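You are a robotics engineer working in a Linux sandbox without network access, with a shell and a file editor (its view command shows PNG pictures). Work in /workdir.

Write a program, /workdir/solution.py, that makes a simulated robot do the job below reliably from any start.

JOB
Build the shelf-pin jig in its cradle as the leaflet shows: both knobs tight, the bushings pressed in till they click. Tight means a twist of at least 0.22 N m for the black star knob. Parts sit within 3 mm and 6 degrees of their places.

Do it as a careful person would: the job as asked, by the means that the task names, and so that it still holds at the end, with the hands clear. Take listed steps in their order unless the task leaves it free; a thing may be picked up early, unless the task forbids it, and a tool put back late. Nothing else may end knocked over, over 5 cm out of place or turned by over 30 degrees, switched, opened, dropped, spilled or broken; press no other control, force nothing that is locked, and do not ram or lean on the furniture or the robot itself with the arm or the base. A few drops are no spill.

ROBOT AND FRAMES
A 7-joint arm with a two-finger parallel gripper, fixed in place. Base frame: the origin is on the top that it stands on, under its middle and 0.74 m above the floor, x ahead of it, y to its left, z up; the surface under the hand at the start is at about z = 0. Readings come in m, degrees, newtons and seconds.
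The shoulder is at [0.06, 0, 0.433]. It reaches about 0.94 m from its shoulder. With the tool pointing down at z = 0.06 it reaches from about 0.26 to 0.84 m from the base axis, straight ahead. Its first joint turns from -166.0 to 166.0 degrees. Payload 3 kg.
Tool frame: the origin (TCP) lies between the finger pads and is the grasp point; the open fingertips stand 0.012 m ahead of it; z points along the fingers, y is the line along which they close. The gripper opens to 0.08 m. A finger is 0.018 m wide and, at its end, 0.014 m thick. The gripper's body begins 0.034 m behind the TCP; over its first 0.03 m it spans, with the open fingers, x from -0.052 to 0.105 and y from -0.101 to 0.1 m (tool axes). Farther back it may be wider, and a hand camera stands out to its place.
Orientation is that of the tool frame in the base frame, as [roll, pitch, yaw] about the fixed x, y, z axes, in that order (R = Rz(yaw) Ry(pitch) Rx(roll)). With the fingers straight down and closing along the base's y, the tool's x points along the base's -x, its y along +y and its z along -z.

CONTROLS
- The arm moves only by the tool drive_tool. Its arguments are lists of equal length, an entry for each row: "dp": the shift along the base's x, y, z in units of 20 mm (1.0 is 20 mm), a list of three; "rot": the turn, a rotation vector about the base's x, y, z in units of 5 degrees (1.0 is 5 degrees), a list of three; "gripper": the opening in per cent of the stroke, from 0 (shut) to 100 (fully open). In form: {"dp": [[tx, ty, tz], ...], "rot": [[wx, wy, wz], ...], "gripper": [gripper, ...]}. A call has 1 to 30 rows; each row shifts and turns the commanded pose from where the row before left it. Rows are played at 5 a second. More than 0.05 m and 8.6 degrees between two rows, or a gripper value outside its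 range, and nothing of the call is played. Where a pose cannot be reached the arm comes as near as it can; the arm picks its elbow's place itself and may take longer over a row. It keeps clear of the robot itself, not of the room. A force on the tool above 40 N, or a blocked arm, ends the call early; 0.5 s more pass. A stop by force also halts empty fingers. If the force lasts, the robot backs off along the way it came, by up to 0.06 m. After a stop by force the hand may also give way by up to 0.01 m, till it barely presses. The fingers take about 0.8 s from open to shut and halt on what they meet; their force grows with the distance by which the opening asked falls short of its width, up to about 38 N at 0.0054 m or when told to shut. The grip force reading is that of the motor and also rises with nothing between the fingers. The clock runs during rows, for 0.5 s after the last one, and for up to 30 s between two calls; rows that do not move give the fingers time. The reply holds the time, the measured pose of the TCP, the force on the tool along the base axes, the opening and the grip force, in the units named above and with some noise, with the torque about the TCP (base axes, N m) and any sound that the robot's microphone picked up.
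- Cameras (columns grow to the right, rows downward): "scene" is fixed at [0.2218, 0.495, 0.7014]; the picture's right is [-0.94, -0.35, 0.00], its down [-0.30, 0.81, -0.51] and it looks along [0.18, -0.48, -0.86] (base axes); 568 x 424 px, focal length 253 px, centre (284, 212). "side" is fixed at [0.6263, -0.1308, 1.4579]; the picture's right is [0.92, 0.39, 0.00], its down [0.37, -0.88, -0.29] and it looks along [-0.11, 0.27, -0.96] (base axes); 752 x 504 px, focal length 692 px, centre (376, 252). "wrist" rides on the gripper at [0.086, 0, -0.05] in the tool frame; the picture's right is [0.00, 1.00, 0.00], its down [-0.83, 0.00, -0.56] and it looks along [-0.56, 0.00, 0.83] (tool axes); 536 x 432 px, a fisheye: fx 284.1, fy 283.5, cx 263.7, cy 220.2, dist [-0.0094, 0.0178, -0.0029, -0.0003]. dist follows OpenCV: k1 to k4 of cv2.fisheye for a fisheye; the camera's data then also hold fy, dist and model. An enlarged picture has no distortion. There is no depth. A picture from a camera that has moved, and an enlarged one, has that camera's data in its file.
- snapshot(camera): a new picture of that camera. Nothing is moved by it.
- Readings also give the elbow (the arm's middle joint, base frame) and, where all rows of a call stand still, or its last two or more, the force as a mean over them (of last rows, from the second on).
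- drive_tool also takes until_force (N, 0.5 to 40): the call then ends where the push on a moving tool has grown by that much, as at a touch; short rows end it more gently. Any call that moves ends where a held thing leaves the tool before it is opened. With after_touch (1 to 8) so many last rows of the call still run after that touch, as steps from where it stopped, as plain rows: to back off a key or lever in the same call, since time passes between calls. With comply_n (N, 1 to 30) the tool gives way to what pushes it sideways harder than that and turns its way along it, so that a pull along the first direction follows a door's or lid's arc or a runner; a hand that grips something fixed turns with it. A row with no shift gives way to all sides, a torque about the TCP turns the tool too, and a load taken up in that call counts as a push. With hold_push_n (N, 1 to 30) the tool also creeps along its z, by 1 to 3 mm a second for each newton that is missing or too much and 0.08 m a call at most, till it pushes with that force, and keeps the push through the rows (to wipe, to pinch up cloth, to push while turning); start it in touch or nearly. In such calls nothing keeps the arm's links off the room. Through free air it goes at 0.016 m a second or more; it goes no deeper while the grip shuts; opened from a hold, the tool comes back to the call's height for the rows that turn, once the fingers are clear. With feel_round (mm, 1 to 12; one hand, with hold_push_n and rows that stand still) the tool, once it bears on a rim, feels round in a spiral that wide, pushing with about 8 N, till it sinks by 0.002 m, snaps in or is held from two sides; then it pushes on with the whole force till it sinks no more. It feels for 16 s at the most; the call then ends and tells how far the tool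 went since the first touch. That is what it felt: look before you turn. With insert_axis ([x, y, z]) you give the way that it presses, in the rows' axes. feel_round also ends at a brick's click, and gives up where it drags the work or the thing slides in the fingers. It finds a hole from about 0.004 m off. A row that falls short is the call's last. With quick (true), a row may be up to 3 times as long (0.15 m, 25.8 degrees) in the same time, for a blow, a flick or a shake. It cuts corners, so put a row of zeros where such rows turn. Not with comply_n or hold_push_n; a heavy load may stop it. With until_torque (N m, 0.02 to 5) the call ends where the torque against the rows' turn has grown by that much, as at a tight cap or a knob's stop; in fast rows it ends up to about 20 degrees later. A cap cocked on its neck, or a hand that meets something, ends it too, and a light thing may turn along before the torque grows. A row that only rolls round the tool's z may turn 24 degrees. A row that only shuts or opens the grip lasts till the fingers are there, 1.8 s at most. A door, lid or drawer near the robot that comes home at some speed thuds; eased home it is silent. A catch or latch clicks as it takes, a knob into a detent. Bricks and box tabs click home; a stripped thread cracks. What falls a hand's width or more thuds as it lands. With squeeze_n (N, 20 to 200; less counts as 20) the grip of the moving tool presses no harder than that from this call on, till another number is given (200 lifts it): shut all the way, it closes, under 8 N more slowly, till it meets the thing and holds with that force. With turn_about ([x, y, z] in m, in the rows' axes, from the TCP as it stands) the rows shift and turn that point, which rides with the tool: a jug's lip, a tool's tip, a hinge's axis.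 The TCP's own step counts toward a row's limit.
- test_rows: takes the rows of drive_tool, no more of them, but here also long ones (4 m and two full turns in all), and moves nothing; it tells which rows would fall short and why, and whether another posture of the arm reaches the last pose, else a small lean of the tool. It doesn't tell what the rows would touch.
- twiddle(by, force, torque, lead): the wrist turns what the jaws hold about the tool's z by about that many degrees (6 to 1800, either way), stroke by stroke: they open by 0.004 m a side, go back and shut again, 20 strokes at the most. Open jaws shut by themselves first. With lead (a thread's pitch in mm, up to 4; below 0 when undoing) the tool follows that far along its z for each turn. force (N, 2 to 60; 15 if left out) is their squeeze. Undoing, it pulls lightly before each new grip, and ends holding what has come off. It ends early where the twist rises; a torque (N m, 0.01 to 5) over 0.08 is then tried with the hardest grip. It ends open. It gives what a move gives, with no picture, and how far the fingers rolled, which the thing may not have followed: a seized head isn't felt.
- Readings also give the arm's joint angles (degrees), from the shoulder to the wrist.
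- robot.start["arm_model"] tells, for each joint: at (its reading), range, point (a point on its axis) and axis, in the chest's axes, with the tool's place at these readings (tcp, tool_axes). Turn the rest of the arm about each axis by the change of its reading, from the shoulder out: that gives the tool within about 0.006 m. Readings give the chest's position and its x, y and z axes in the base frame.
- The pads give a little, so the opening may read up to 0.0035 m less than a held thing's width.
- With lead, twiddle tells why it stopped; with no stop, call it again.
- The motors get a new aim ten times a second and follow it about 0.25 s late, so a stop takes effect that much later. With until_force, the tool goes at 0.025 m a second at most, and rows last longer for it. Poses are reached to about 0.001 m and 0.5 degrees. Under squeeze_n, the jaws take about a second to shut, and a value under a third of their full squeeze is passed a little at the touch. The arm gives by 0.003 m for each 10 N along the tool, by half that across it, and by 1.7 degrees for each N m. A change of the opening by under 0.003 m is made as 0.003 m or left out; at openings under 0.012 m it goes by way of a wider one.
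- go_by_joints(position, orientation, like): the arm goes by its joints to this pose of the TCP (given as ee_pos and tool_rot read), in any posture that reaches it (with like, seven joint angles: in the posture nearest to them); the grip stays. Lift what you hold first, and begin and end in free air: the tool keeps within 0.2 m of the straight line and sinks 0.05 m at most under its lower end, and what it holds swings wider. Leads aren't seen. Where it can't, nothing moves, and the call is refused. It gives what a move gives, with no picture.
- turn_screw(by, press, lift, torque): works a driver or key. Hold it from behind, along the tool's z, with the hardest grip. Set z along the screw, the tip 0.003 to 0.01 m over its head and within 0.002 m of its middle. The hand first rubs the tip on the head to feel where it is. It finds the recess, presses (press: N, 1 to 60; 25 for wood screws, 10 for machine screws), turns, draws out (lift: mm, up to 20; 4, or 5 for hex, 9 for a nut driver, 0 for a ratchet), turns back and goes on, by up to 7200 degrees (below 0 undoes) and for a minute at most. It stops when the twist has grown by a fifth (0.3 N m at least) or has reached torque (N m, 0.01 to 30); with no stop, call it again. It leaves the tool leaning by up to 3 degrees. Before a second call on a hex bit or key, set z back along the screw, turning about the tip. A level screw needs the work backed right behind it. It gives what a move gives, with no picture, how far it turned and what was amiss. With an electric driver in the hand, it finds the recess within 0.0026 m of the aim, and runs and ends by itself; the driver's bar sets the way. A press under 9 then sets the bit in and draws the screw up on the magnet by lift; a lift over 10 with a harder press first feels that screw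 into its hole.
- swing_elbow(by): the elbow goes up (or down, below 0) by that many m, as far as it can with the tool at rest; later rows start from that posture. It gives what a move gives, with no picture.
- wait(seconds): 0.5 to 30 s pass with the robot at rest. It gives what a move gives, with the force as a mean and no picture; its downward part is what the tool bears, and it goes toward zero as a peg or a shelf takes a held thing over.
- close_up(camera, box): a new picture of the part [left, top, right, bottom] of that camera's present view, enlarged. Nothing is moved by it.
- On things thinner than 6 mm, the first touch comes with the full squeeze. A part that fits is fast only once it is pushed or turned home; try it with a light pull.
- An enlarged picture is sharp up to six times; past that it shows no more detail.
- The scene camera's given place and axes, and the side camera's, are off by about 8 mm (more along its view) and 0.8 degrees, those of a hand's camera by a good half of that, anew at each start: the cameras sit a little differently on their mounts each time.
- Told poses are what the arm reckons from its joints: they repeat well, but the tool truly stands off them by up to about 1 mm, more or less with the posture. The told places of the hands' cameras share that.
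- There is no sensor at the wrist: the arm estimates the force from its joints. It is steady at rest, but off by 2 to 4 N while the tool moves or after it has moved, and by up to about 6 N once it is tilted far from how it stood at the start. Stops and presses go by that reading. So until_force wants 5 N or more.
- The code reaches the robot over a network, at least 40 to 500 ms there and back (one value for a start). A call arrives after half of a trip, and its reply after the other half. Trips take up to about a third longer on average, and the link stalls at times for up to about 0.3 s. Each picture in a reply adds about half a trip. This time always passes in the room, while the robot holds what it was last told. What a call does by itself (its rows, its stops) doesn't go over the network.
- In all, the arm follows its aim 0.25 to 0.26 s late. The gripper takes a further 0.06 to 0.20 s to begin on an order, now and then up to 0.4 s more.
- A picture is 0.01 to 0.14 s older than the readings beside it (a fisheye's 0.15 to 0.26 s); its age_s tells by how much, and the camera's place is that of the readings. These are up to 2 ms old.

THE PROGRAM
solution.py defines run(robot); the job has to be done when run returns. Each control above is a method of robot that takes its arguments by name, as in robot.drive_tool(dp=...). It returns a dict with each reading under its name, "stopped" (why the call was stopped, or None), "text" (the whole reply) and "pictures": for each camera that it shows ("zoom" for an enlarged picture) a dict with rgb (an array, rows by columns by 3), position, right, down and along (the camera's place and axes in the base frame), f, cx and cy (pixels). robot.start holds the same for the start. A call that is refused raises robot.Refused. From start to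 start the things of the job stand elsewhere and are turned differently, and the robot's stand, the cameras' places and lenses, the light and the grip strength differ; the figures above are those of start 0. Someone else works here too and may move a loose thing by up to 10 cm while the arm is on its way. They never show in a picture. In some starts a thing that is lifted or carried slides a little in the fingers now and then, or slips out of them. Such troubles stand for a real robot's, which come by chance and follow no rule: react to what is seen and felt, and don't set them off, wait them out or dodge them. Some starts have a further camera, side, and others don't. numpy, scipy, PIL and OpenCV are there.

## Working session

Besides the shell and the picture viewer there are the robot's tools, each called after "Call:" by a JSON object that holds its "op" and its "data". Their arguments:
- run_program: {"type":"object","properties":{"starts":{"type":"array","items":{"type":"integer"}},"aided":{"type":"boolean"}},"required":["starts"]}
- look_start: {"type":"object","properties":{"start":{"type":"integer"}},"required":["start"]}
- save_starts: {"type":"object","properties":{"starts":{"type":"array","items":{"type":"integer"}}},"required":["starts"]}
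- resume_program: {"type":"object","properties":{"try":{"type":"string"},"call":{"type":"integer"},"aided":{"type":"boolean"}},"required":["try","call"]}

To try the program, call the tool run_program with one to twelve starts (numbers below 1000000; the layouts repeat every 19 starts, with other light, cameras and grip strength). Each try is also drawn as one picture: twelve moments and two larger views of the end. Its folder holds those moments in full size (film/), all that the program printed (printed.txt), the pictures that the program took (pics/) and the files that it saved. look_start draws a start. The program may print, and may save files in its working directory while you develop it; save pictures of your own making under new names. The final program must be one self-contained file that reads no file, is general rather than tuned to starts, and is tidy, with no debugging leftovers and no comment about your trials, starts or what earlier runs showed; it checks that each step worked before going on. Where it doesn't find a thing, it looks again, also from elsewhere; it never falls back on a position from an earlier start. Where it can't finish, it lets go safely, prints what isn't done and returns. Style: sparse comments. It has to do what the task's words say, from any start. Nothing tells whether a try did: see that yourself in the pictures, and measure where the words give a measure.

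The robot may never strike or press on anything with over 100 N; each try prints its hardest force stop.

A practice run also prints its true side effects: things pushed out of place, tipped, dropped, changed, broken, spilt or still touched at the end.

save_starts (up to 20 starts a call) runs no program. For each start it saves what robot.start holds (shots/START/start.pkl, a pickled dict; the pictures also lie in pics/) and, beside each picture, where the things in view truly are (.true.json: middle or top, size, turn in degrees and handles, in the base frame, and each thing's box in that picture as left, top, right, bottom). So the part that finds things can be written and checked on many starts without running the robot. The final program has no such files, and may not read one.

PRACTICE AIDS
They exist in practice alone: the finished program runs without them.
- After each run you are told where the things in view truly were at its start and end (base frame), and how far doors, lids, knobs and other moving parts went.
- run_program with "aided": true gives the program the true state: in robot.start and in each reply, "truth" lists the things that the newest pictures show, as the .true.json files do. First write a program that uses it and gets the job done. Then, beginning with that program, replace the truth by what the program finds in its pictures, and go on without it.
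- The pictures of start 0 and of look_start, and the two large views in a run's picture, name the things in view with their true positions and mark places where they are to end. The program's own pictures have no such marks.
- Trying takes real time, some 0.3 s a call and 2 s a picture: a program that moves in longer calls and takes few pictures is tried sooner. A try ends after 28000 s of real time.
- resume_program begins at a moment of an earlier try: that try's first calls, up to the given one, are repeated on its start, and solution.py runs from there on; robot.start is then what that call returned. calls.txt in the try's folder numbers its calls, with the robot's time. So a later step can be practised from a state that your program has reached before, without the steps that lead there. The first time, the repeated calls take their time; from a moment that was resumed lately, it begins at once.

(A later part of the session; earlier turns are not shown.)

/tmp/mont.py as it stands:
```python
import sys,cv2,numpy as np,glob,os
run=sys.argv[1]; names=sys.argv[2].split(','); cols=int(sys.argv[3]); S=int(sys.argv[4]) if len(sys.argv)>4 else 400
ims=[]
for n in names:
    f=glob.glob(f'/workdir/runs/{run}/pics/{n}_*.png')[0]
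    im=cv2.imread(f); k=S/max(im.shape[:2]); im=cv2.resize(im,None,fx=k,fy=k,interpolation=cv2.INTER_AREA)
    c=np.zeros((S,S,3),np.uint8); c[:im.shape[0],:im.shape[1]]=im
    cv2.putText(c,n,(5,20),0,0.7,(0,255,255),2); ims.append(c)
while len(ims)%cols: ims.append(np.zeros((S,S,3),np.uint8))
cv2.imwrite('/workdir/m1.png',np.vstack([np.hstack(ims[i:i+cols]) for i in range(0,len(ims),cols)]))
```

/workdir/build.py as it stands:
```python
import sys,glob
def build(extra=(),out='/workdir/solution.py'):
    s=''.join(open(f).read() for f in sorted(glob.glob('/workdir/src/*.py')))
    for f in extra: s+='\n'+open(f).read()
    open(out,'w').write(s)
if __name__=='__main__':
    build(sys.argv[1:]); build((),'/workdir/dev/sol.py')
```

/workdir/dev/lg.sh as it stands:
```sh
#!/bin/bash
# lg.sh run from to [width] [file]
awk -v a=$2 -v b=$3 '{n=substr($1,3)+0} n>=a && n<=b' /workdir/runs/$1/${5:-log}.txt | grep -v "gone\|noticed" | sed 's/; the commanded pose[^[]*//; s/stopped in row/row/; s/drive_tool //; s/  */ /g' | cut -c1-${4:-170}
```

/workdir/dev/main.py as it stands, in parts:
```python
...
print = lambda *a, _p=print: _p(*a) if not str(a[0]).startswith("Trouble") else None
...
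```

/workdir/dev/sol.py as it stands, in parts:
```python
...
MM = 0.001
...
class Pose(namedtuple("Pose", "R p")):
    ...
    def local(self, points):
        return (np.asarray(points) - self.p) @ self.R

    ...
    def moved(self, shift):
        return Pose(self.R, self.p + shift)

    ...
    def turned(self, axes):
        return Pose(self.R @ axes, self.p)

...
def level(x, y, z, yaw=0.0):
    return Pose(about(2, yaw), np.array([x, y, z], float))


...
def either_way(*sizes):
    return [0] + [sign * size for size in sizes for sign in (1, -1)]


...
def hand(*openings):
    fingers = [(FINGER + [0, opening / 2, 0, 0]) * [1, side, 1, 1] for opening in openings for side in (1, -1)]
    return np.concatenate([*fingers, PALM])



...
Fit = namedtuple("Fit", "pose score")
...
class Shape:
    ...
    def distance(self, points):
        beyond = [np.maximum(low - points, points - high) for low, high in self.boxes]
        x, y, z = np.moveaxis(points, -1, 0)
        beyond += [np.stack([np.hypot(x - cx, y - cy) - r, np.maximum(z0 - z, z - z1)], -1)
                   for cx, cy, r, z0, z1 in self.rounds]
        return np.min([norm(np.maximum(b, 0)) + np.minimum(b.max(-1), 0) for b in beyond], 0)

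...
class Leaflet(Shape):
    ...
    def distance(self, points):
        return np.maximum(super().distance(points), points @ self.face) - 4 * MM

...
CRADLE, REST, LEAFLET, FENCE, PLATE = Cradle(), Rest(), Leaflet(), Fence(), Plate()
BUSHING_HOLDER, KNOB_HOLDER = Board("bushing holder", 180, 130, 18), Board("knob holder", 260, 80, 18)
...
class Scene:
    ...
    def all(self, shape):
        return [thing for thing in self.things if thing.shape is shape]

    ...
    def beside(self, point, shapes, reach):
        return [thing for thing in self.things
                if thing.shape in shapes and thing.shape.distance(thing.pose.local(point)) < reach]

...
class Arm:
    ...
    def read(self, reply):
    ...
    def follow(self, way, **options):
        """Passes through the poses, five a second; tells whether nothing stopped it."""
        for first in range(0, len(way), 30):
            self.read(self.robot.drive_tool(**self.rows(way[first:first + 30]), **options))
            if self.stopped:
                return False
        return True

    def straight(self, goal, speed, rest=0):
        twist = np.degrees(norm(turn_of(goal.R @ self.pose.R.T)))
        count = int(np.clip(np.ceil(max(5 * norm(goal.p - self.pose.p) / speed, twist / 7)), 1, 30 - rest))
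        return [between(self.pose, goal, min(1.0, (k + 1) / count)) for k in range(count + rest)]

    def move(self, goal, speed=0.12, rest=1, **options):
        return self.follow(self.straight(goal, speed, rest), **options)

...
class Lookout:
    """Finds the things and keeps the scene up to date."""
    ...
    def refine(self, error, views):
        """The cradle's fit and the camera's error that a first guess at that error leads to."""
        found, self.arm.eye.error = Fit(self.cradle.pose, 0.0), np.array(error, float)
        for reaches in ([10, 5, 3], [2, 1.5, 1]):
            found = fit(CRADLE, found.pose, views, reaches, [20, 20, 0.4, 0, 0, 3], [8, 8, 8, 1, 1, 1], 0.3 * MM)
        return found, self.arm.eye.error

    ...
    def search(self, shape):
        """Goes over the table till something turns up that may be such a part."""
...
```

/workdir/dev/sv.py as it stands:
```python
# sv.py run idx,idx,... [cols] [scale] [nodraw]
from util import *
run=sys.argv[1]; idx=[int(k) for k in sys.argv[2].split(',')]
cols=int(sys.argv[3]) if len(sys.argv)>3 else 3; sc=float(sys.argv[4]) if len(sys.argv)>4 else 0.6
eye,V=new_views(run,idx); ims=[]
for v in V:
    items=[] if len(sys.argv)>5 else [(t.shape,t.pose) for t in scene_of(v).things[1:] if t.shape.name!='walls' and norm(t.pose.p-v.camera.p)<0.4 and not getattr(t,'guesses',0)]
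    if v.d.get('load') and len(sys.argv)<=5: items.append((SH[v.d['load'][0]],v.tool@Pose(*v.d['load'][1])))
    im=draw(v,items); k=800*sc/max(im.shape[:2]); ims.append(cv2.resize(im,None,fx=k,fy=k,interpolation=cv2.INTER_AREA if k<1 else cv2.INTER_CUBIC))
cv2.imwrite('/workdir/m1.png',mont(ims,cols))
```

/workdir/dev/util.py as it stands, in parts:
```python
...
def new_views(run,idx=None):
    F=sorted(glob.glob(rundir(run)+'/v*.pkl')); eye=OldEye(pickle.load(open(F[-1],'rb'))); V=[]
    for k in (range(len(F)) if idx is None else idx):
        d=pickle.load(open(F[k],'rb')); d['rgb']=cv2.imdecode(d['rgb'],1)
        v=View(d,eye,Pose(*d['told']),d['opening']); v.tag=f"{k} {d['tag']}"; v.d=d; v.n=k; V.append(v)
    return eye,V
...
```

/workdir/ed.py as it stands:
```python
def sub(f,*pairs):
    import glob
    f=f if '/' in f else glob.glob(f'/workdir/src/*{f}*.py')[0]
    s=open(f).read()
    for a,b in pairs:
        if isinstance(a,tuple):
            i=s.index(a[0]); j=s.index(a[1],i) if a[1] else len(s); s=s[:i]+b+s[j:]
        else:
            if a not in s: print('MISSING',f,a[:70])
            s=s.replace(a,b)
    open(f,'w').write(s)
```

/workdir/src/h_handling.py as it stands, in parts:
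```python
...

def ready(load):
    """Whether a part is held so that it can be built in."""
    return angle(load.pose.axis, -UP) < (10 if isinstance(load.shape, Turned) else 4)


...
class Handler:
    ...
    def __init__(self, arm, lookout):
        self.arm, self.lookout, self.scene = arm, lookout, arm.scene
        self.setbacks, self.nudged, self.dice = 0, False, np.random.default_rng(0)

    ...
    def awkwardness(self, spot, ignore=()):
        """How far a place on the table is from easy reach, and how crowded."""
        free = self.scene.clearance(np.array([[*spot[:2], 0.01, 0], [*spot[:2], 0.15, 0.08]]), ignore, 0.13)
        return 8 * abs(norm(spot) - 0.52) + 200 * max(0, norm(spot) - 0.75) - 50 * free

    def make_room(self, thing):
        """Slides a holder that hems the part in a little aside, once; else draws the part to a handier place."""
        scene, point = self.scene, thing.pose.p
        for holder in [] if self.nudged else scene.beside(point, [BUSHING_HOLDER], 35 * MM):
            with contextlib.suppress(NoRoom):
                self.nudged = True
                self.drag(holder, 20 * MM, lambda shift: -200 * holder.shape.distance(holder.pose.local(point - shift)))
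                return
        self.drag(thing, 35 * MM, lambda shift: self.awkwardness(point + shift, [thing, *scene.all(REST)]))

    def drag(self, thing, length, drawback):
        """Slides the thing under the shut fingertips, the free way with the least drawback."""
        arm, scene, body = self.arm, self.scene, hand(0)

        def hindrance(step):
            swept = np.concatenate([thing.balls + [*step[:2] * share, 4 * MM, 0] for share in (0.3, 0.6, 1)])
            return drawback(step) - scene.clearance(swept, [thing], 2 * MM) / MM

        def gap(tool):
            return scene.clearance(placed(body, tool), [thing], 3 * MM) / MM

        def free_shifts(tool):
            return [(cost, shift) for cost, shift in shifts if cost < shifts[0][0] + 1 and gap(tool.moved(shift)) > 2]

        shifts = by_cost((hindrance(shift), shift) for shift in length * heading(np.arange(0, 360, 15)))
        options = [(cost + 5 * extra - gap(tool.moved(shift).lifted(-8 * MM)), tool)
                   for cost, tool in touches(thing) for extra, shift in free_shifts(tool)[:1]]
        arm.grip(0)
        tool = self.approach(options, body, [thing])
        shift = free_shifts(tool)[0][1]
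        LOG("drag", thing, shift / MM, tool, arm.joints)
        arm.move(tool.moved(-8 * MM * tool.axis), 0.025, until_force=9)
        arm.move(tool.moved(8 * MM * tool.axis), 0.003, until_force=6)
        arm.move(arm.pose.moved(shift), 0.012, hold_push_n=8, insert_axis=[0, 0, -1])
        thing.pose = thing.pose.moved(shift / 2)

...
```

```bash
cd /workdir; dev/lg.sh 039_start3994 0 75 150; grep -h "\] cradle\|calibration" runs/039_start40{13,32,51}/log.txt | cut -c1-120; echo; dev/lg.sh 039_start4089 780 784 170 moves; dev/lg.sh 039_start4051 676 679 170 moves; dev/lg.sh 039_start4032 796 799 170 moves; dev/lg.sh 039_start4089 799 832 170; dev/lg.sh 039_start4089 826 832 250 moves; dev/lg.sh 039_start4032 815 846 170;  grep -h "limit" runs/039*/moves.txt | grep -v "force': 33" | sed 's/(the readings.*//' | cut -c1-200
```

```text
[c14 17s v4] leaflet [417.37 403.27 0. ] yaw -3.91 tilt 0.0 score 0.76
[c14 17s v4] cradle [432.82 183.97 0. ] yaw 179.82 tilt 0.0 score 0.55
[c14 17s v4] table 179.8 [-0.69 0.63 -0.46 0.39]
[c30 37s v12] calibration [428.41 182.68 0.24] yaw 179.47 tilt 0.0 score 0.60 4 [-3.31 0.93 2.55] [-0.18 -0.83 -0.01]
[c50 73s v17] table 179.5 [-0.69 0.65 -0.47 0.39]
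[c50 73s v17] bushing holder [159.67 185.33 0. ] yaw 89.57 tilt 0.0 score 0.86
[c50 73s v17] knob holder [696.85 200.42 0. ] yaw 90.38 tilt 0.0 score 0.88
[c50 73s v17] fence [440.43 285.47 14.04] yaw 167.13 tilt 0.4 score 0.71
[c50 73s v17] guide plate [839.51 153.76 17.55] yaw 97.80 tilt 0.6 score 0.68
[c50 73s v17] plate rest [839.36 153.17 0. ] yaw 97.59 tilt 0.0 score 0.46
[c50 73s v17] DONE finding the parts
[c58 95s v21] located fence [440.32 285.7 13.23] yaw 167.16 tilt 0.1 score 0.71
[c61 100s v21] grasp fence [440.32 285.7 13.23] yaw 167.16 tilt 0.1 tool [440.33 285.7 19.73] yaw -12.84 tilt 179.9 [ 33.1 32.5 2.5 137.2 -6.7 10.5 -1
[c63 101s v22] last look [440.02 286.25 13.45] yaw 167.13 tilt 0.1 score 0.69
[c66 108s v22] gripped 21.6 [-0.75 -0.08 6.94] yaw -179.93 tilt 179.7
[c70 111s v23] in hand [-1.2 -0.08 6.84] yaw -179.98 tilt 179.5 score 0.83 [ 0.01 -0. -1. ] 21.6
[c72 113s v23] bring [429.38 163.7 41.09] yaw -0.51 tilt 179.5 [ 17.7 25.1 2.5 151.2 -15.9 3.2 -143.8]
[c75 115s v24] in hand [-1.17 0.31 8.76] yaw -179.99 tilt 179.4 score 0.64 [ 0.01 0.01 -1. ] 21.6
[c14 21s v4] cradle [429.62 184.04   0.  ] yaw -1.23 tilt 0.0 score 0.79
[c32 48s v12] calibration [428.93 183.19   0.02] yaw -0.66 tilt 0.0 score 0.78 4 [-0.7   1.22  1.55] [-0.05  0.45 -0.39]
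[c14 20s v4] cradle [430.44 182.5    0.  ] yaw -0.88 tilt 0.0 score 0.75
[c31 48s v12] calibration [428.98 182.96  -0.01] yaw -0.56 tilt 0.0 score 0.76 4 [-1.08  1.67 -3.22] [ 0.14 -0.12 -0.38]
[c14 17s v4] cradle [429.79 180.8    0.  ] yaw -0.32 tilt 0.0 score 0.65
[c31 40s v12] calibration [428.68 182.63  -0.01] yaw -0.58 tilt 0.0 score 0.77 4 [ 1.09  1.06 -6.2 ] [0.5  0.17 0.39]

[c780 1176s] {'until_force': 9} [163.4 185.5 39.4] F [-1.1 -0.8 1.7] w 0 rot [-179.9, -32.9, 179.7] T [0.05, -0.31, -0.04] q [43.9, 33.7, 9.2, 157.5, 64.5, 22.8, -13.7]
[c781 1180s] {'until_force': 6} [158. 185.5 33.3] F [-3.2 -0.9 2.4] w 0 row 16: asked[-179.9, -32.9, 179.7] T [0.0, -0.45, -0.09] q [43.4, 35.4, 10.5, 156.9, 66.5, 21.6, 
[c782 1182s] {'hold_push_n': 8, 'insert_axis': [0, 0, -1]} [177.8 185.6 33.4] F [-3.9 -0.9 8.5] w 0 rot [-179.9, -33.1, 179.7] T [-0.12, -0.36, -0.12] q [43.6, 34.9, 7.1,
[c783 1184s] [199.4 185.5 65. ] F [-2.9 1.7 1.8] w 0 rot [-179.9, -32.9, 179.7] T [-0.25, -0.42, 0.02] q [45.3, 27.3, 2.1, 158.0, 53.0, 28.8, -6.5]
[c784 1185s] [200.3 185.7 137.6] F [-1.5 0.1 3.6] w 0 rot [179.9, -33.1, -179.9] T [-0.01, -0.43, -0.13] q [47.6, 8.9, -3.2, 165.2, 39.6, 37.8, 5.9]
[c676 1123s] {'until_force': 9} [179.8 185.3 39.3] F [ 1.3 0.1 -0.9] w 0 rot [-179.8, -33.4, -165.1] T [-0.16, 0.06, -0.33] q [45.6, 33.3, 6.1, 156.4, 41.9, 23.8, -6.8]
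[c677 1127s] {'until_force': 6} [175.7 183.6 33.1] F [ 0.9 -0.2 -0.3] w 0 row 17: asked[-179.9, -33.4, -165.0] T [-0.16, 0.03, -0.34] q [44.9, 34.8, 7.1, 156.3, 43.0, 22.
[c678 1130s] {'hold_push_n': 8, 'insert_axis': [0, 0, -1]} [195.2 184.3 33.1] F [-3.2 0.4 6.2] w 0 rot [180.0, -33.1, -165.0] T [-0.21, -0.01, -0.25] q [44.9, 34.7, 4.4, 
[c679 1131s] [195.5 183.6 70.9] F [-0.1 -0.8 -1.2] w 0 rot [180.0, -32.9, -165.0] T [-0.06, 0.01, -0.36] q [46.8, 25.8, 2.2, 158.9, 36.9, 28.5, -3.7]
[c796 1442s] {'until_force': 9} [161.8 185.6 39.7] F [2.7 3.8 0.5] w 0 rot [-179.7, -33.2, 179.4] T [-0.05, 0.3, 0.02] q [44.0, 33.7, 9.2, 157.5, 64.4, 23.1, -13.3]
[c797 1447s] {'until_force': 6} [158.3 185.8 33.1] F [3.8 3.1 1.1] w 0 row 17: asked[179.8, -33.0, -179.8] T [0.16, 0.29, -0.07] q [43.3, 35.4, 10.5, 156.9, 66.3, 21.7, -
[c798 1450s] {'hold_push_n': 8, 'insert_axis': [0, 0, -1]} [177.8 185.6 33.1] F [-1.2 1.6 6.1] w 0 rot [-179.9, -32.8, 180.0] T [0.02, 0.02, -0.13] q [43.8, 35.0, 7.2, 15
[c799 1451s] [199.4 185.6 65.1] F [ 3.6 1.3 -0.8] w 0 rot [-179.8, -32.7, 180.0] T [0.17, 0.48, -0.35] q [45.5, 27.2, 2.0, 158.1, 52.8, 28.6, -6.4]
[c799 1217s v194] drag bushing [ 73.8 248.99 10.49] yaw -35.76 tilt 0.5 [ 0. 35. 0.] [ 73.8 247.98 36.52] yaw -90.00 tilt 147.0@-90 [ 91.2 24.3 -2.9 150.5 0.2 38.3 -2.2]
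[c801 1224s v194] {'until_force': 6} [ 73.3 248.1 36.9] F [0.1 0.9 3. ] w 0 row 15: asked
[c814 1239s v198] refit bushing holder [-0.36 -0.05 0. ] [160.45 185.68 0. ] yaw 89.39 tilt 0.0 score 0.94
[c814 1239s v198] recognised bushing [ 73.04 261.67 7.73] yaw 0.89 tilt 68.9@91 score 0.66 [bushing; knob; washer] 
[c819 1251s v198] grasp bushing [ 73.04 261.67 7.73] yaw 0.89 tilt 68.9@91 tool [ 69.08 271.81 19.64] yaw -52.58 tilt 128.0@-53 [ 95.5 40.2 6.8 130.9 -27.1 62.2 -0.2]
[c821 1252s v199] last look [ 72.76 261.2 7.77] yaw 0.74 tilt 68.9@91 score 0.79
[c824 1258s v199] gripped 19.2 [-4.27 2.93 15.28] yaw -64.19 tilt 144.5@-109
[c828 1262s v200] in hand [-3.98 0.4 16.34] yaw -58.70 tilt 167.8@-158 score 0.19 [-0.2 -0.08 -0.98] 19.2
[c831 1272s v200] go_by_joints [518.8 -19.2 99.8] F [-0.2 -0.2 1.5] w 0 the held thing left the tool[heard: thud]
[c831 1272s v200] TROUBLE the bushing slipped out of the fingers
[c832 1274s v200] [520.5 -16.6 101.2] F [-0.9 0.6 2.4] w 32 [heard: thud, thud]
[c826 1261s] [ 50.9 294.9 114.8] F [-0.1 0.2 2.7] w 19.2 rot [-179.9, -51.7, -52.6] T [0.35, 0.02, -0.02] q [92.5, 29.2, 8.8, 139.0, -26.6, 64.4, -2.0]
[c827 1262s] [ 50.6 295.2 114.7] F [-0.2 0.4 2.7] w 19.2 rot [-179.9, -51.7, -52.7] T [0.29, 0.0, -0.01] q [92.6, 29.2, 8.8, 138.9, -26.6, 64.5, -1.9]
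[c829 1268s] go_by_joints [ 48.6 349.4 300.2] F [-3.2 0.7 0.7] w 19.2 rot [-179.9, 0.1, -87.2] T [-0.1, -0.32, 0.02] q [87.1, -22.0, 5.4, 163.6, 3.1, 38.3, -3.1]
[c830 1270s] go_by_joints [357.3 300. 204. ] F [-1.6 0.3 -0.3] w 19.2 rot [178.2, 1.5, -165.5] T [-0.25, -0.14, 0.07] q [56.9, 6.2, -10.8, 153.5, 6.1, 18.2, 25.9]
[c831 1272s] go_by_joints [518.8 -19.2 99.8] F [-0.2 -0.2 1.5] w 0 the held thing left the tool[heard: thud] rot [-179.6, 10.5, 126.7] T [0.2, -0.06, -0.06] q [21.9, 31.2, -18.4, 144.4, 7.7, 0.7, 52.0]
[c832 1274s] [520.5 -16.6 101.2] F [-0.9 0.6 2.4] w 32 [heard: thud, thud] rot [-179.7, 10.5, 127.0] T [-0.08, -0.06, -0.05] q [22.0, 31.0, -18.3, 144.3, 7.7, 0.9, 52.0]
[c815 1489s v198] drag bushing [ 73.76 249.21 10.35] yaw -46.14 tilt 0.3 [ 0. 35. 0.] [ 73.76 248.2 36.37] yaw -90.00 tilt 147.0@-90 [ 85.5 24.3 1.7 150.4 -3.5 38.2 0.6]
[c817 1496s v198] {'until_force': 6} [ 73.8 248.7 36.8] F [ 2. 1.8 -0.7] w 3.4 row 14: the force on the tool passed its limit at 40 N (the readings are from after the sto
[c830 1514s v202] refit bushing holder [0.47 0.05 0. ] [161.59 186. 0. ] yaw 89.37 tilt 0.0 score 0.93
[c830 1514s v202] recognised bushing [ 73.56 260.74 7.79] yaw 1.38 tilt 69.1@92 score 0.59 [knob; bushing] 
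[c834 1526s v202] grasp bushing [ 73.56 260.74 7.79] yaw 1.38 tilt 69.1@92 tool [ 69.51 270.85 19.67] yaw -52.04 tilt 128.0@-52 [103.2 39.6 0.2 131.8 -22.1 59.7 -4.1]
[c836 1527s v203] last look [ 73.66 260.29 7.79] yaw 0.94 tilt 69.1@92 score 0.74
[c838 1534s v203] {'until_force': 7} [ 69.5 271.6 21.1] F [2.6 4.9 0.1] w 36 row 10: asked
[c839 1535s v203] gripped 9 [-3.49 3.65 17.23] yaw -64.38 tilt 144.5@-108
[c843 1539s v204] in hand [-7.08 0.02 23.35] yaw -75.14 tilt 159.8@179 score 0.40 [-0.35 0. -0.94] 9
[c845 1547s v204] go_by_joints [200.8 363.8 249.8] F [ 4.2 2.1 -0.8] w 0 the held thing left the tool[heard: thud]
[c845 1547s v204] TROUBLE the bushing slipped out of the fingers
[c87 160s] drive_tool  [429.3 163.6  58.2] F [0.6 0.4 0.2] w 21.8 stopped in row 4: the force on the tool passed its limit at 40 N 
[c147 303s] drive_tool {'until_force': 7} [428.3 163.9  53.2] F [ 2.3  1.9 -0.5] w 22.1 stopped in row 3: the force on the tool passed its limit at 41 N 
[c249 597s] go_by_joints  [ 17.  553.9 232. ] F [0.8 1.2 1. ] w 33.9 the force on the tool passed its limit at 51 N 
[c336 513s] drive_tool {'until_torque': 0.6} [310.2 203.1  85.7] F [-0.1  1.5 -3.1] w 33.2 stopped in row 8: the force on the tool passed its limit at 46 N 
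[c817 1496s] drive_tool {'until_force': 6} [ 73.8 248.7  36.8] F [ 2.   1.8 -0.7] w 3.4 stopped in row 14: the force on the tool passed its limit at 40 N 
[c312 378s] drive_tool {'until_torque': 0.6} [310.5 201.3  85.7] F [ 0.9 -1.3 -1.5] w 33 stopped in row 9: the force on the tool passed its limit at 48 N 
```

```bash
cd /workdir/dev; python3 sv.py 039_start3994 5,7,9,11 2 0.75
```

```text
(no output)
```

View /workdir/m1.png

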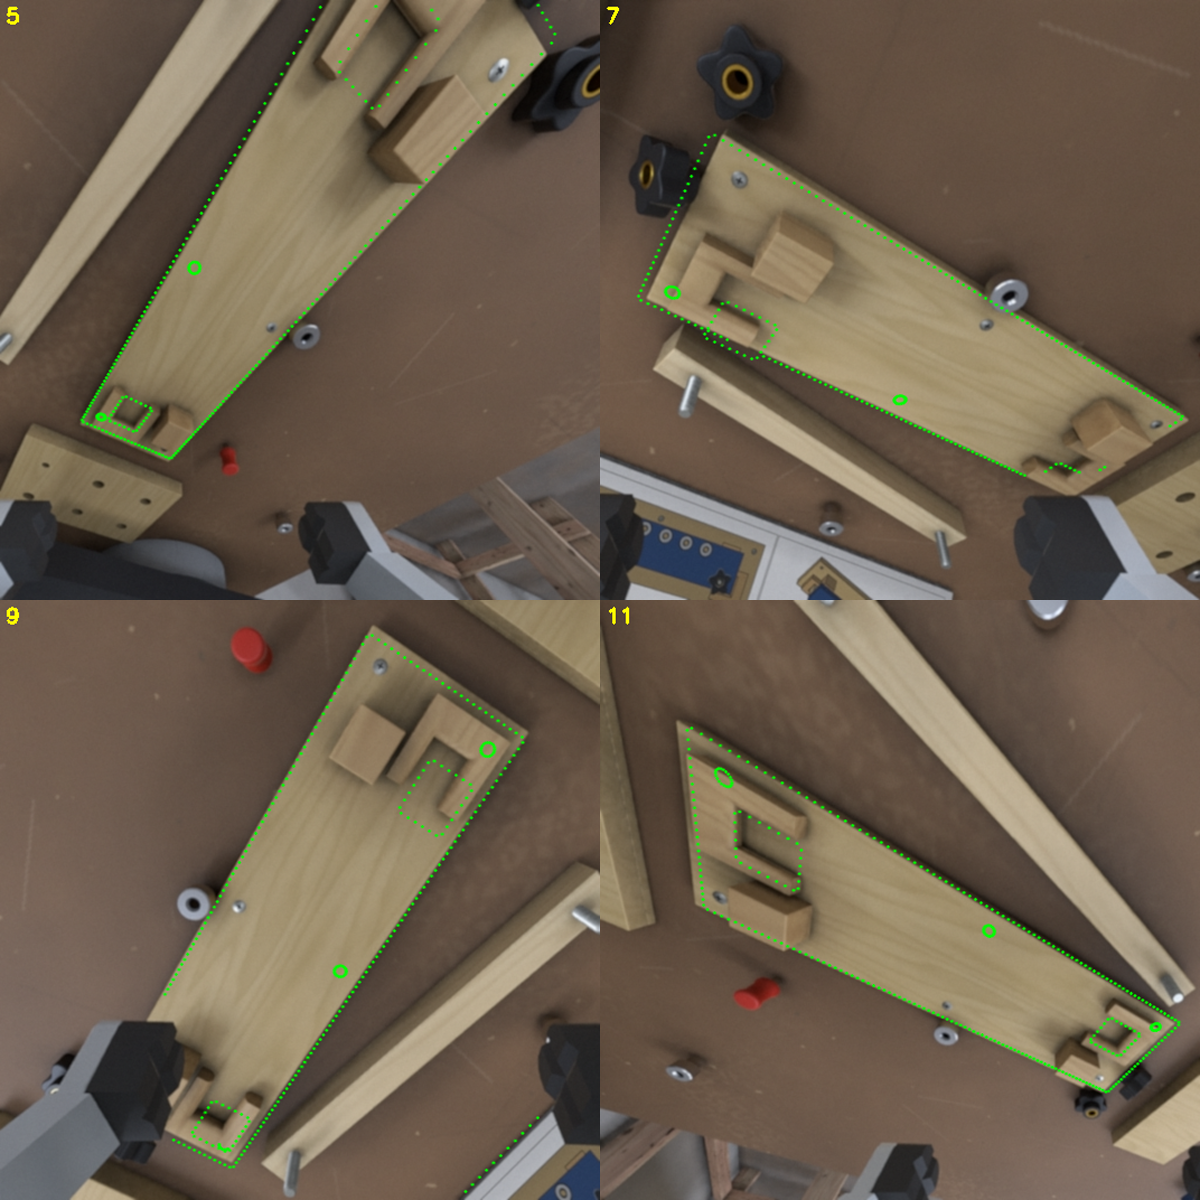

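```bash
cd /workdir; python3 - <<'EOF'
from ed import sub
sub('g_survey',
('''        found, arm.eye.error = max((self.refine([0, 0, *guess, 0], close) for guess in guesses),
                                   key=lambda result: result[0].score)
''','''        results = [self.refine(cradle.pose.turned(lie), [0, 0, *guess, 0], close)
                   for guess in guesses for lie in CRADLE.lies]
        found, arm.eye.error = max(results, key=lambda result: result[0].score)
'''),
('''    def refine(self, error, views):
        """The cradle's fit and the camera's error that a first guess at that error leads to."""
        found, self.arm.eye.error = Fit(self.cradle.pose, 0.0), np.array(error, float)
''','''    def refine(self, pose, error, views):
        """The cradle's fit and the camera's error that first guesses at both lead to."""
        found, self.arm.eye.error = Fit(pose, 0.0), np.array(error, float)
'''))
EOF
cd dev; cat > t_lie.py <<'EOF'
from util import *
import re
from multiprocessing import Pool
def one(d):
    run=os.path.basename(d); L=open(d+'/log.txt').read()
    m=re.search(r'v(\d+)\] cradle \[(.*?)\] yaw (\S+).*score (\S+)',L); c=re.search(r'v(\d+)\] calibration \[.*?\] yaw (\S+)',L)
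    lf=float(re.search(r'leaflet \[.*?\] yaw (\S+)',L[:m.start()][-150:])[1]); tb=float(re.findall(r'\] table (\S+)',L)[-1])
    eye,V=new_views(run,range(int(m[1])+1,int(c[1]),2))
    pose=level(*(np.array(m[2].split(),float)*MM),float(m[3]))
    class A: pass
    lo=Lookout.__new__(Lookout); lo.arm=A(); lo.arm.eye=eye
    s=[max(lo.refine(pose.turned(lie),[0,0,*g,0],V)[0].score for g in itertools.product(either_way(7*MM),either_way(0.01),either_way(0.01))) for lie in CRADLE.lies]
    return run,float(m[4]),s[0],s[1],(tb-lf+180)%360-180
with Pool(4) as P: R=P.map(one,[d for d in sorted(glob.glob('/workdir/runs/03[4-9]*')) if os.path.exists(d+'/log.txt')])
A=np.array([r[1:] for r in R]); print(len(R)); print('margin',np.sort(A[:,1]-A[:,2])); print('table-leaflet',np.sort(A[:,3])); print('first',np.sort(A[:,0])[:8])
EOF
timeout 550 python3 t_lie.py
```

```text
44
margin [-0.14  0.13  0.14  0.14  0.15  0.15  0.15  0.15  0.15  0.15  0.15  0.16  0.16  0.16  0.16  0.16  0.16  0.16  0.16  0.16  0.16  0.17  0.17  0.17  0.17  0.17  0.17  0.17  0.17  0.17  0.17  0.17  0.18
  0.18  0.18  0.18  0.18  0.18  0.19  0.19  0.19  0.19  0.2   0.3 ]
table-leaflet [-176.59  -89.65   -8.58   -6.79   -6.64   -5.72   -5.49   -5.32   -5.23   -4.78   -4.5    -4.36   -3.73   -3.64   -0.97   -0.94   -0.63   -0.44    0.16    0.58    0.65    0.92    1.31    1.66
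    2.34    2.92    3.1     3.16    3.24    3.34    3.41    3.6     3.64    3.79    4.01    4.22    4.25    4.52    7.64    7.64    7.77    8.06   24.89   35.1 ]
first [0.55 0.6  0.61 0.63 0.65 0.65 0.65 0.65]
```

```bash
cd /workdir; python3 - <<'EOF'
import glob,re,os
import numpy as np
rows=[]
for d in sorted(glob.glob('runs/03[4-9]*')):
    if not os.path.exists(d+'/log.txt'): continue
    M={int(l[2:].split()[0]):l for l in open(d+'/moves.txt')}
    for l in open(d+'/log.txt'):
        if 'landed' in l:
            c=int(l[2:].split()[0]); z=float(l.split('[')[-1].strip(' ]\n').split()[2])
            F=lambda k: float(re.search(r' F \[(.*?)\]',M[k])[1].split()[2])
            p=[float(x) for x in re.search(r'\[([-\d. ]+)\] F',M[c])[1].split()]
            rows.append((np.hypot(p[0]-60,p[1]),z,F(c)-F(c-1),F(c+1)-F(c-1),'limit' in M[c+1],d[5:8]))
rows.sort()
for r in rows[:22]+rows[22::6]: print('r %.0f z %.1f Fland %.0f Fend %.0f %s %s'%r)
EOF
grep -n "def table" -A12 src/e_scene.py; grep -n "def find_table" -A6 src/g_survey.py
```

```text
r 211 z 8.2 Fland -1 Fend 4 False 034
r 211 z 7.9 Fland 1 Fend 4 False 036
r 245 z 8.2 Fland 1 Fend 5 False 034
r 247 z 8.1 Fland 1 Fend 5 False 036
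r 261 z 8.2 Fland 2 Fend 5 False 034
r 261 z 7.9 Fland 0 Fend 4 False 035
r 268 z 7.4 Fland -1 Fend 1 False 036
r 269 z 7.9 Fland -1 Fend 4 False 035
r 269 z 8.1 Fland 0 Fend 3 False 034
r 271 z 8.0 Fland 0 Fend 4 False 036
r 273 z 8.0 Fland -4 Fend 5 False 035
r 276 z 7.9 Fland 2 Fend 2 False 036
r 302 z 7.5 Fland 4 Fend 5 False 035
r 321 z 8.2 Fland -2 Fend 4 False 034
r 321 z 8.1 Fland -4 Fend -1 False 038
r 321 z 8.0 Fland -1 Fend 7 False 039
r 322 z 8.1 Fland -2 Fend 4 False 038
r 322 z 8.1 Fland 8 Fend -5 True 039
r 322 z 7.7 Fland 25 Fend -3 True 038
r 322 z 7.9 Fland 7 Fend 6 False 039
r 323 z 8.0 Fland -2 Fend -3 True 039
r 323 z 7.9 Fland -1 Fend 7 False 038
r 323 z 8.2 Fland -2 Fend 5 False 036
r 379 z 9.0 Fland -1 Fend 3 False 035
r 391 z 7.8 Fland 0 Fend 4 False 036
r 407 z 8.1 Fland 1 Fend 6 False 034
r 416 z 7.8 Fland 1 Fend 2 False 034
r 453 z 8.1 Fland 1 Fend 5 False 036
r 525 z 7.9 Fland -0 Fend 4 False 039
r 526 z 7.5 Fland -0 Fend 4 False 039
r 565 z 7.4 Fland -0 Fend 4 False 034
r 599 z 7.4 Fland 0 Fend 0 False 039
r 623 z 8.0 Fland 0 Fend 3 False 034
145:    def table(self, cradle):
146-        """The table top's frame, turned like the cradle, and its bounds in that frame."""
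147-        top = np.uint8(self.layers["table"] + self.layers["wood"] > 0.8)
148-        top = cv2.morphologyEx(cv2.medianBlur(top, 9), cv2.MORPH_OPEN, disc(12))
149-        labels = top * ndimage.label(cv2.dilate(top, disc(11)))[0]
150-        own = np.bincount(labels[norm(self.points - cradle.p) < 0.2], minlength=2)[1:].argmax() + 1
151-        points = self.points[(labels == own) | (norm(self.points) < 0.1)]
152-        frames = [level(0, 0, 0, cradle.yaw + yaw) for yaw in range(-20, 21)]
153-        spans = [np.percentile(frame.local(points[::3]), [0.1, 99.9], axis=0) for frame in frames]
154-        return min(zip(frames, spans), key=lambda pair: np.prod(np.ptp(pair[1], axis=0)[:2]))
155-
156-    def find(self, shape):
157-        slack = [25, 25, 0, 0, 0, 5]
--
187:def table_gain(views):
188-    pixels = np.concatenate([view.rgb[5:view.height // 2:4, 80:-80:4].reshape(-1, 3) for view in views]) + 1.0
189-    warm = pixels[:, 0] > 1.3 * pixels[:, 2]
190-    return TABLE_RGB / np.median(pixels[warm] if warm.mean() > 0.1 else pixels, 0)
191-
192-
48:    def find_table(self, views):
49-        frame, top = Chart(self.scene, views, self.cradle.pose.p, 0, 0.95).table(self.cradle.pose)
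50-        self.scene.forget(self.scene.walls)
51-        self.scene.walls = self.scene.add(Walls(top), frame)
52-        LOG("table", frame.yaw, (top - frame.local(self.cradle.pose.p))[:, :2].T.ravel())
53-
54-    def look_round(self):
```

```bash
cd /workdir; for d in runs/034_start42 runs/038* runs/039_start40{13,32,51,70,89}; do c=$(grep -m1 landed $d/log.txt | awk '{print substr($1,3)}'); for k in $c $((c+1)); do grep "^\[c$k " $d/moves.txt | sed -E 's/drive_tool //; s/stopped in (row [0-9]+)[^[]*(asked|limit at [0-9]+ N)?.* rot/\1 rot/; s/  */ /g; s/\{[^}]*\}//' | cut -c1-200; done; done
```

```text
[c294 464s]  [308.7 203. 85.9] F [-2.8 -2.8 -1.9] w 33 row 7 rot [179.6, -0.2, 27.0] T [0.42, -0.16, 0.14] q [43.6, 26.7, -15.5, 158.6, -54.2, -8.0, -123.3]
[c295 472s]  [310. 202. 84.5] F [-2.8 -2.2 4.7] w 33 rot [179.9, -0.2, -152.7] T [0.24, -0.11, 0.37] q [36.2, 25.6, 8.3, 162.2, 24.7, -8.1, -8.1]
[c332 465s]  [311.8 201.6 87.6] F [ 1.2 -2. -2.3] w 32.9 row 7 rot [179.8, 0.4, 35.5] T [0.21, 0.12, -0.15] q [37.5, 26.0, -11.1, 157.5, -59.3, -5.3, -128.9]
[c333 472s]  [311. 203.2 86.6] F [-3. 1.1 6. ] w 32.9 rot [-180.0, 0.4, -144.6] T [-0.07, 0.12, -0.03] q [36.6, 25.2, 7.1, 162.7, 20.6, -8.7, -12.6]
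[c333 408s]  [311.1 201. 85.9] F [ 2.4 0.4 -1.1] w 33.3 row 6 rot [-179.8, -0.4, 32.9] T [0.19, 0.33, -0.02] q [42.1, 27.0, -15.4, 157.9, -58.1, -8.4, -126.7]
[c334 418s]  [310.3 202.9 85.1] F [0.9 0.2 5.1] w 33.3 rot [180.0, -0.2, -147.3] T [0.03, 0.1, 0.16] q [37.1, 25.4, 7.0, 162.4, 21.8, -8.1, -10.8]
[c302 431s]  [311.2 201.6 85.5] F [-4.7 -7.3 24.3] w 33.1 row 7 rot [179.7, 0.0, 27.0] T [-0.09, 0.08, -0.13] q [39.4, 27.0, -13.4, 156.5, -64.0, -6.4, -115.7]
[c303 432s]  [311. 201.9 85.6] F [-2. -1. -3.7] w 33.1 row 2 rot [179.9, -0.1, 24.5] T [0.22, 0.1, -0.09] q [40.2, 27.0, -14.0, 156.8, -63.1, -7.0, -114.0]
[c332 404s]  [309.1 202.6 86.2] F [ 1.6 0.7 -3.5] w 33.1 row 7 rot [-179.3, 0.1, 26.5] T [-0.11, 0.24, 0.04] q [38.1, 26.8, -12.3, 157.1, -62.4, -7.0, -117.2]
[c333 411s]  [310.1 200.2 85.2] F [ 8.3 1.3 -0.1] w 33.1 rot [-179.2, 0.4, -153.6] T [-0.16, 0.38, 0.2] q [39.2, 25.4, 4.8, 163.1, 19.3, -9.0, -1.9]
[c332 517s]  [312.1 202.3 89. ] F [0.1 1.4 0.4] w 33.1 row 7 rot [180.0, 0.5, 32.7] T [-0.12, 0.04, 0.15] q [32.6, 25.7, -7.5, 156.4, -65.6, -3.4, -121.3]
[c333 524s]  [310.1 203. 88.1] F [-0.1 1.3 2.4] w 33.1 rot [180.0, 0.6, -147.5] T [-0.32, 0.08, 0.11] q [37.7, 24.6, 4.9, 163.4, 14.2, -8.8, -4.5]
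[c335 510s]  [310.6 203. 85.8] F [ 0.8 0.1 -2. ] w 33.2 row 8 rot [-179.6, 0.1, 74.3] T [0.17, 0.23, -0.03] q [37.0, 26.7, -11.1, 156.8, -62.5, -5.7, -164.9]
[c336 513s]  [310.2 203.1 85.7] F [-0.1 1.5 -3.1] w 33.2 row 8 rot [-179.7, 0.1, 37.4] T [0.04, 0.25, 0.08] q [40.7, 26.2, -12.0, 159.6, -46.7, -7.6, -141.1]
[c302 410s]  [310.8 202.5 85.9] F [-1. -0.1 4.8] w 33.8 row 6 rot [179.9, 1.1, -87.4] T [-0.02, 0.08, -0.11] q [31.6, 26.7, 16.9, 159.6, 48.5, -8.9, -94.1]
[c303 417s]  [310.7 202.3 85.1] F [ 1.4 -1.1 4.2] w 33.8 rot [179.9, 1.3, 92.5] T [0.08, 0.09, -0.21] q [31.5, 34.0, 18.1, 138.5, 131.0, -14.6, 2.5]
[c327 494s]  [309.7 202.2 84.8] F [ 1.1 1.5 -2. ] w 33.4 row 7 rot [-179.6, 0.1, 99.2] T [-0.26, 0.25, -0.02] q [0.3, 29.4, 20.7, 152.5, -89.2, 10.1, -171.5]
[c328 500s]  [311.9 203.2 84.1] F [0.7 0. 5.5] w 33.4 rot [-179.5, 0.1, -81.2] T [-0.13, 0.34, -0.12] q [-2.5, 30.3, 23.1, 151.8, -92.8, 11.4, 11.8]
[c311 375s]  [311. 201.6 85.4] F [-0.9 -1.7 12. ] w 33 row 6 rot [-179.5, -0.3, 69.6] T [-0.36, -0.06, -0.13] q [37.9, 26.9, -12.2, 157.2, -61.1, -6.9, -161.8]
[c312 378s]  [310.5 201.3 85.7] F [ 0.9 -1.3 -1.5] w 33 row 9 rot [-179.6, -0.4, 25.4] T [-0.02, 0.12, 0.02] q [42.3, 26.2, -12.8, 160.7, -41.3, -9.1, -133.7]
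```

```bash
cd /workdir; python3 - <<'EOF'
from ed import sub
s=open('src/h_handling.py').read()
a=s.index('    def make_room(self, thing):'); b=s.index('        arm, scene, body = self.arm, self.scene, hand(0)')
s=s[:a]+'''    def make_room(self, thing):
        """Slides a holder that hems the part in a little aside; else draws the part to a handier place."""
        scene, point = self.scene, thing.pose.p
        for holder in scene.beside(point, [BUSHING_HOLDER], 35 * MM) if self.nudges_left else ():
            with contextlib.suppress(NoRoom):
                self.drag(holder, NUDGE, 15, lambda step: -200 * holder.shape.distance(holder.pose.local(point - step)))
                self.nudges_left -= 1
                return
        self.drag(thing, 35 * MM, 8, lambda step: self.awkwardness(point + step, [thing, *scene.all(REST)]))

    def drag(self, thing, length, push, drawback):
        """Slides the thing under the shut fingertips, the free way with the least drawback."""
'''+s[b:]
open('src/h_handling.py','w').write(s)
sub('h_handling',
('''self.setbacks, self.nudged, self.dice = 0, False,''','''self.setbacks, self.nudges_left, self.dice = 0, 2,'''),
('''        arm.move(arm.pose.moved(shift), 0.012, hold_push_n=8, insert_axis=[0, 0, -1])
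''','''        arm.follow([arm.pose] * 2 + arm.straight(arm.pose.moved(shift), 0.012), hold_push_n=push, insert_axis=[0, 0, -1])
'''),
('''def ready(load):''','''NUDGE = 18 * MM


def ready(load):'''))
EOF
python3 final.py
```

```text
LONG 1825 121 arm.follow([arm.pose] * 2 + arm.straight(arm.pose.moved(shift), 0.012), hold_push_n=push, insert_axis=[0, 0, -1])
UNUSED run
LOCAL edges {'camera'}
LOCAL hides {'camera'}
LOCAL matches {'score'}
2253 lines
```

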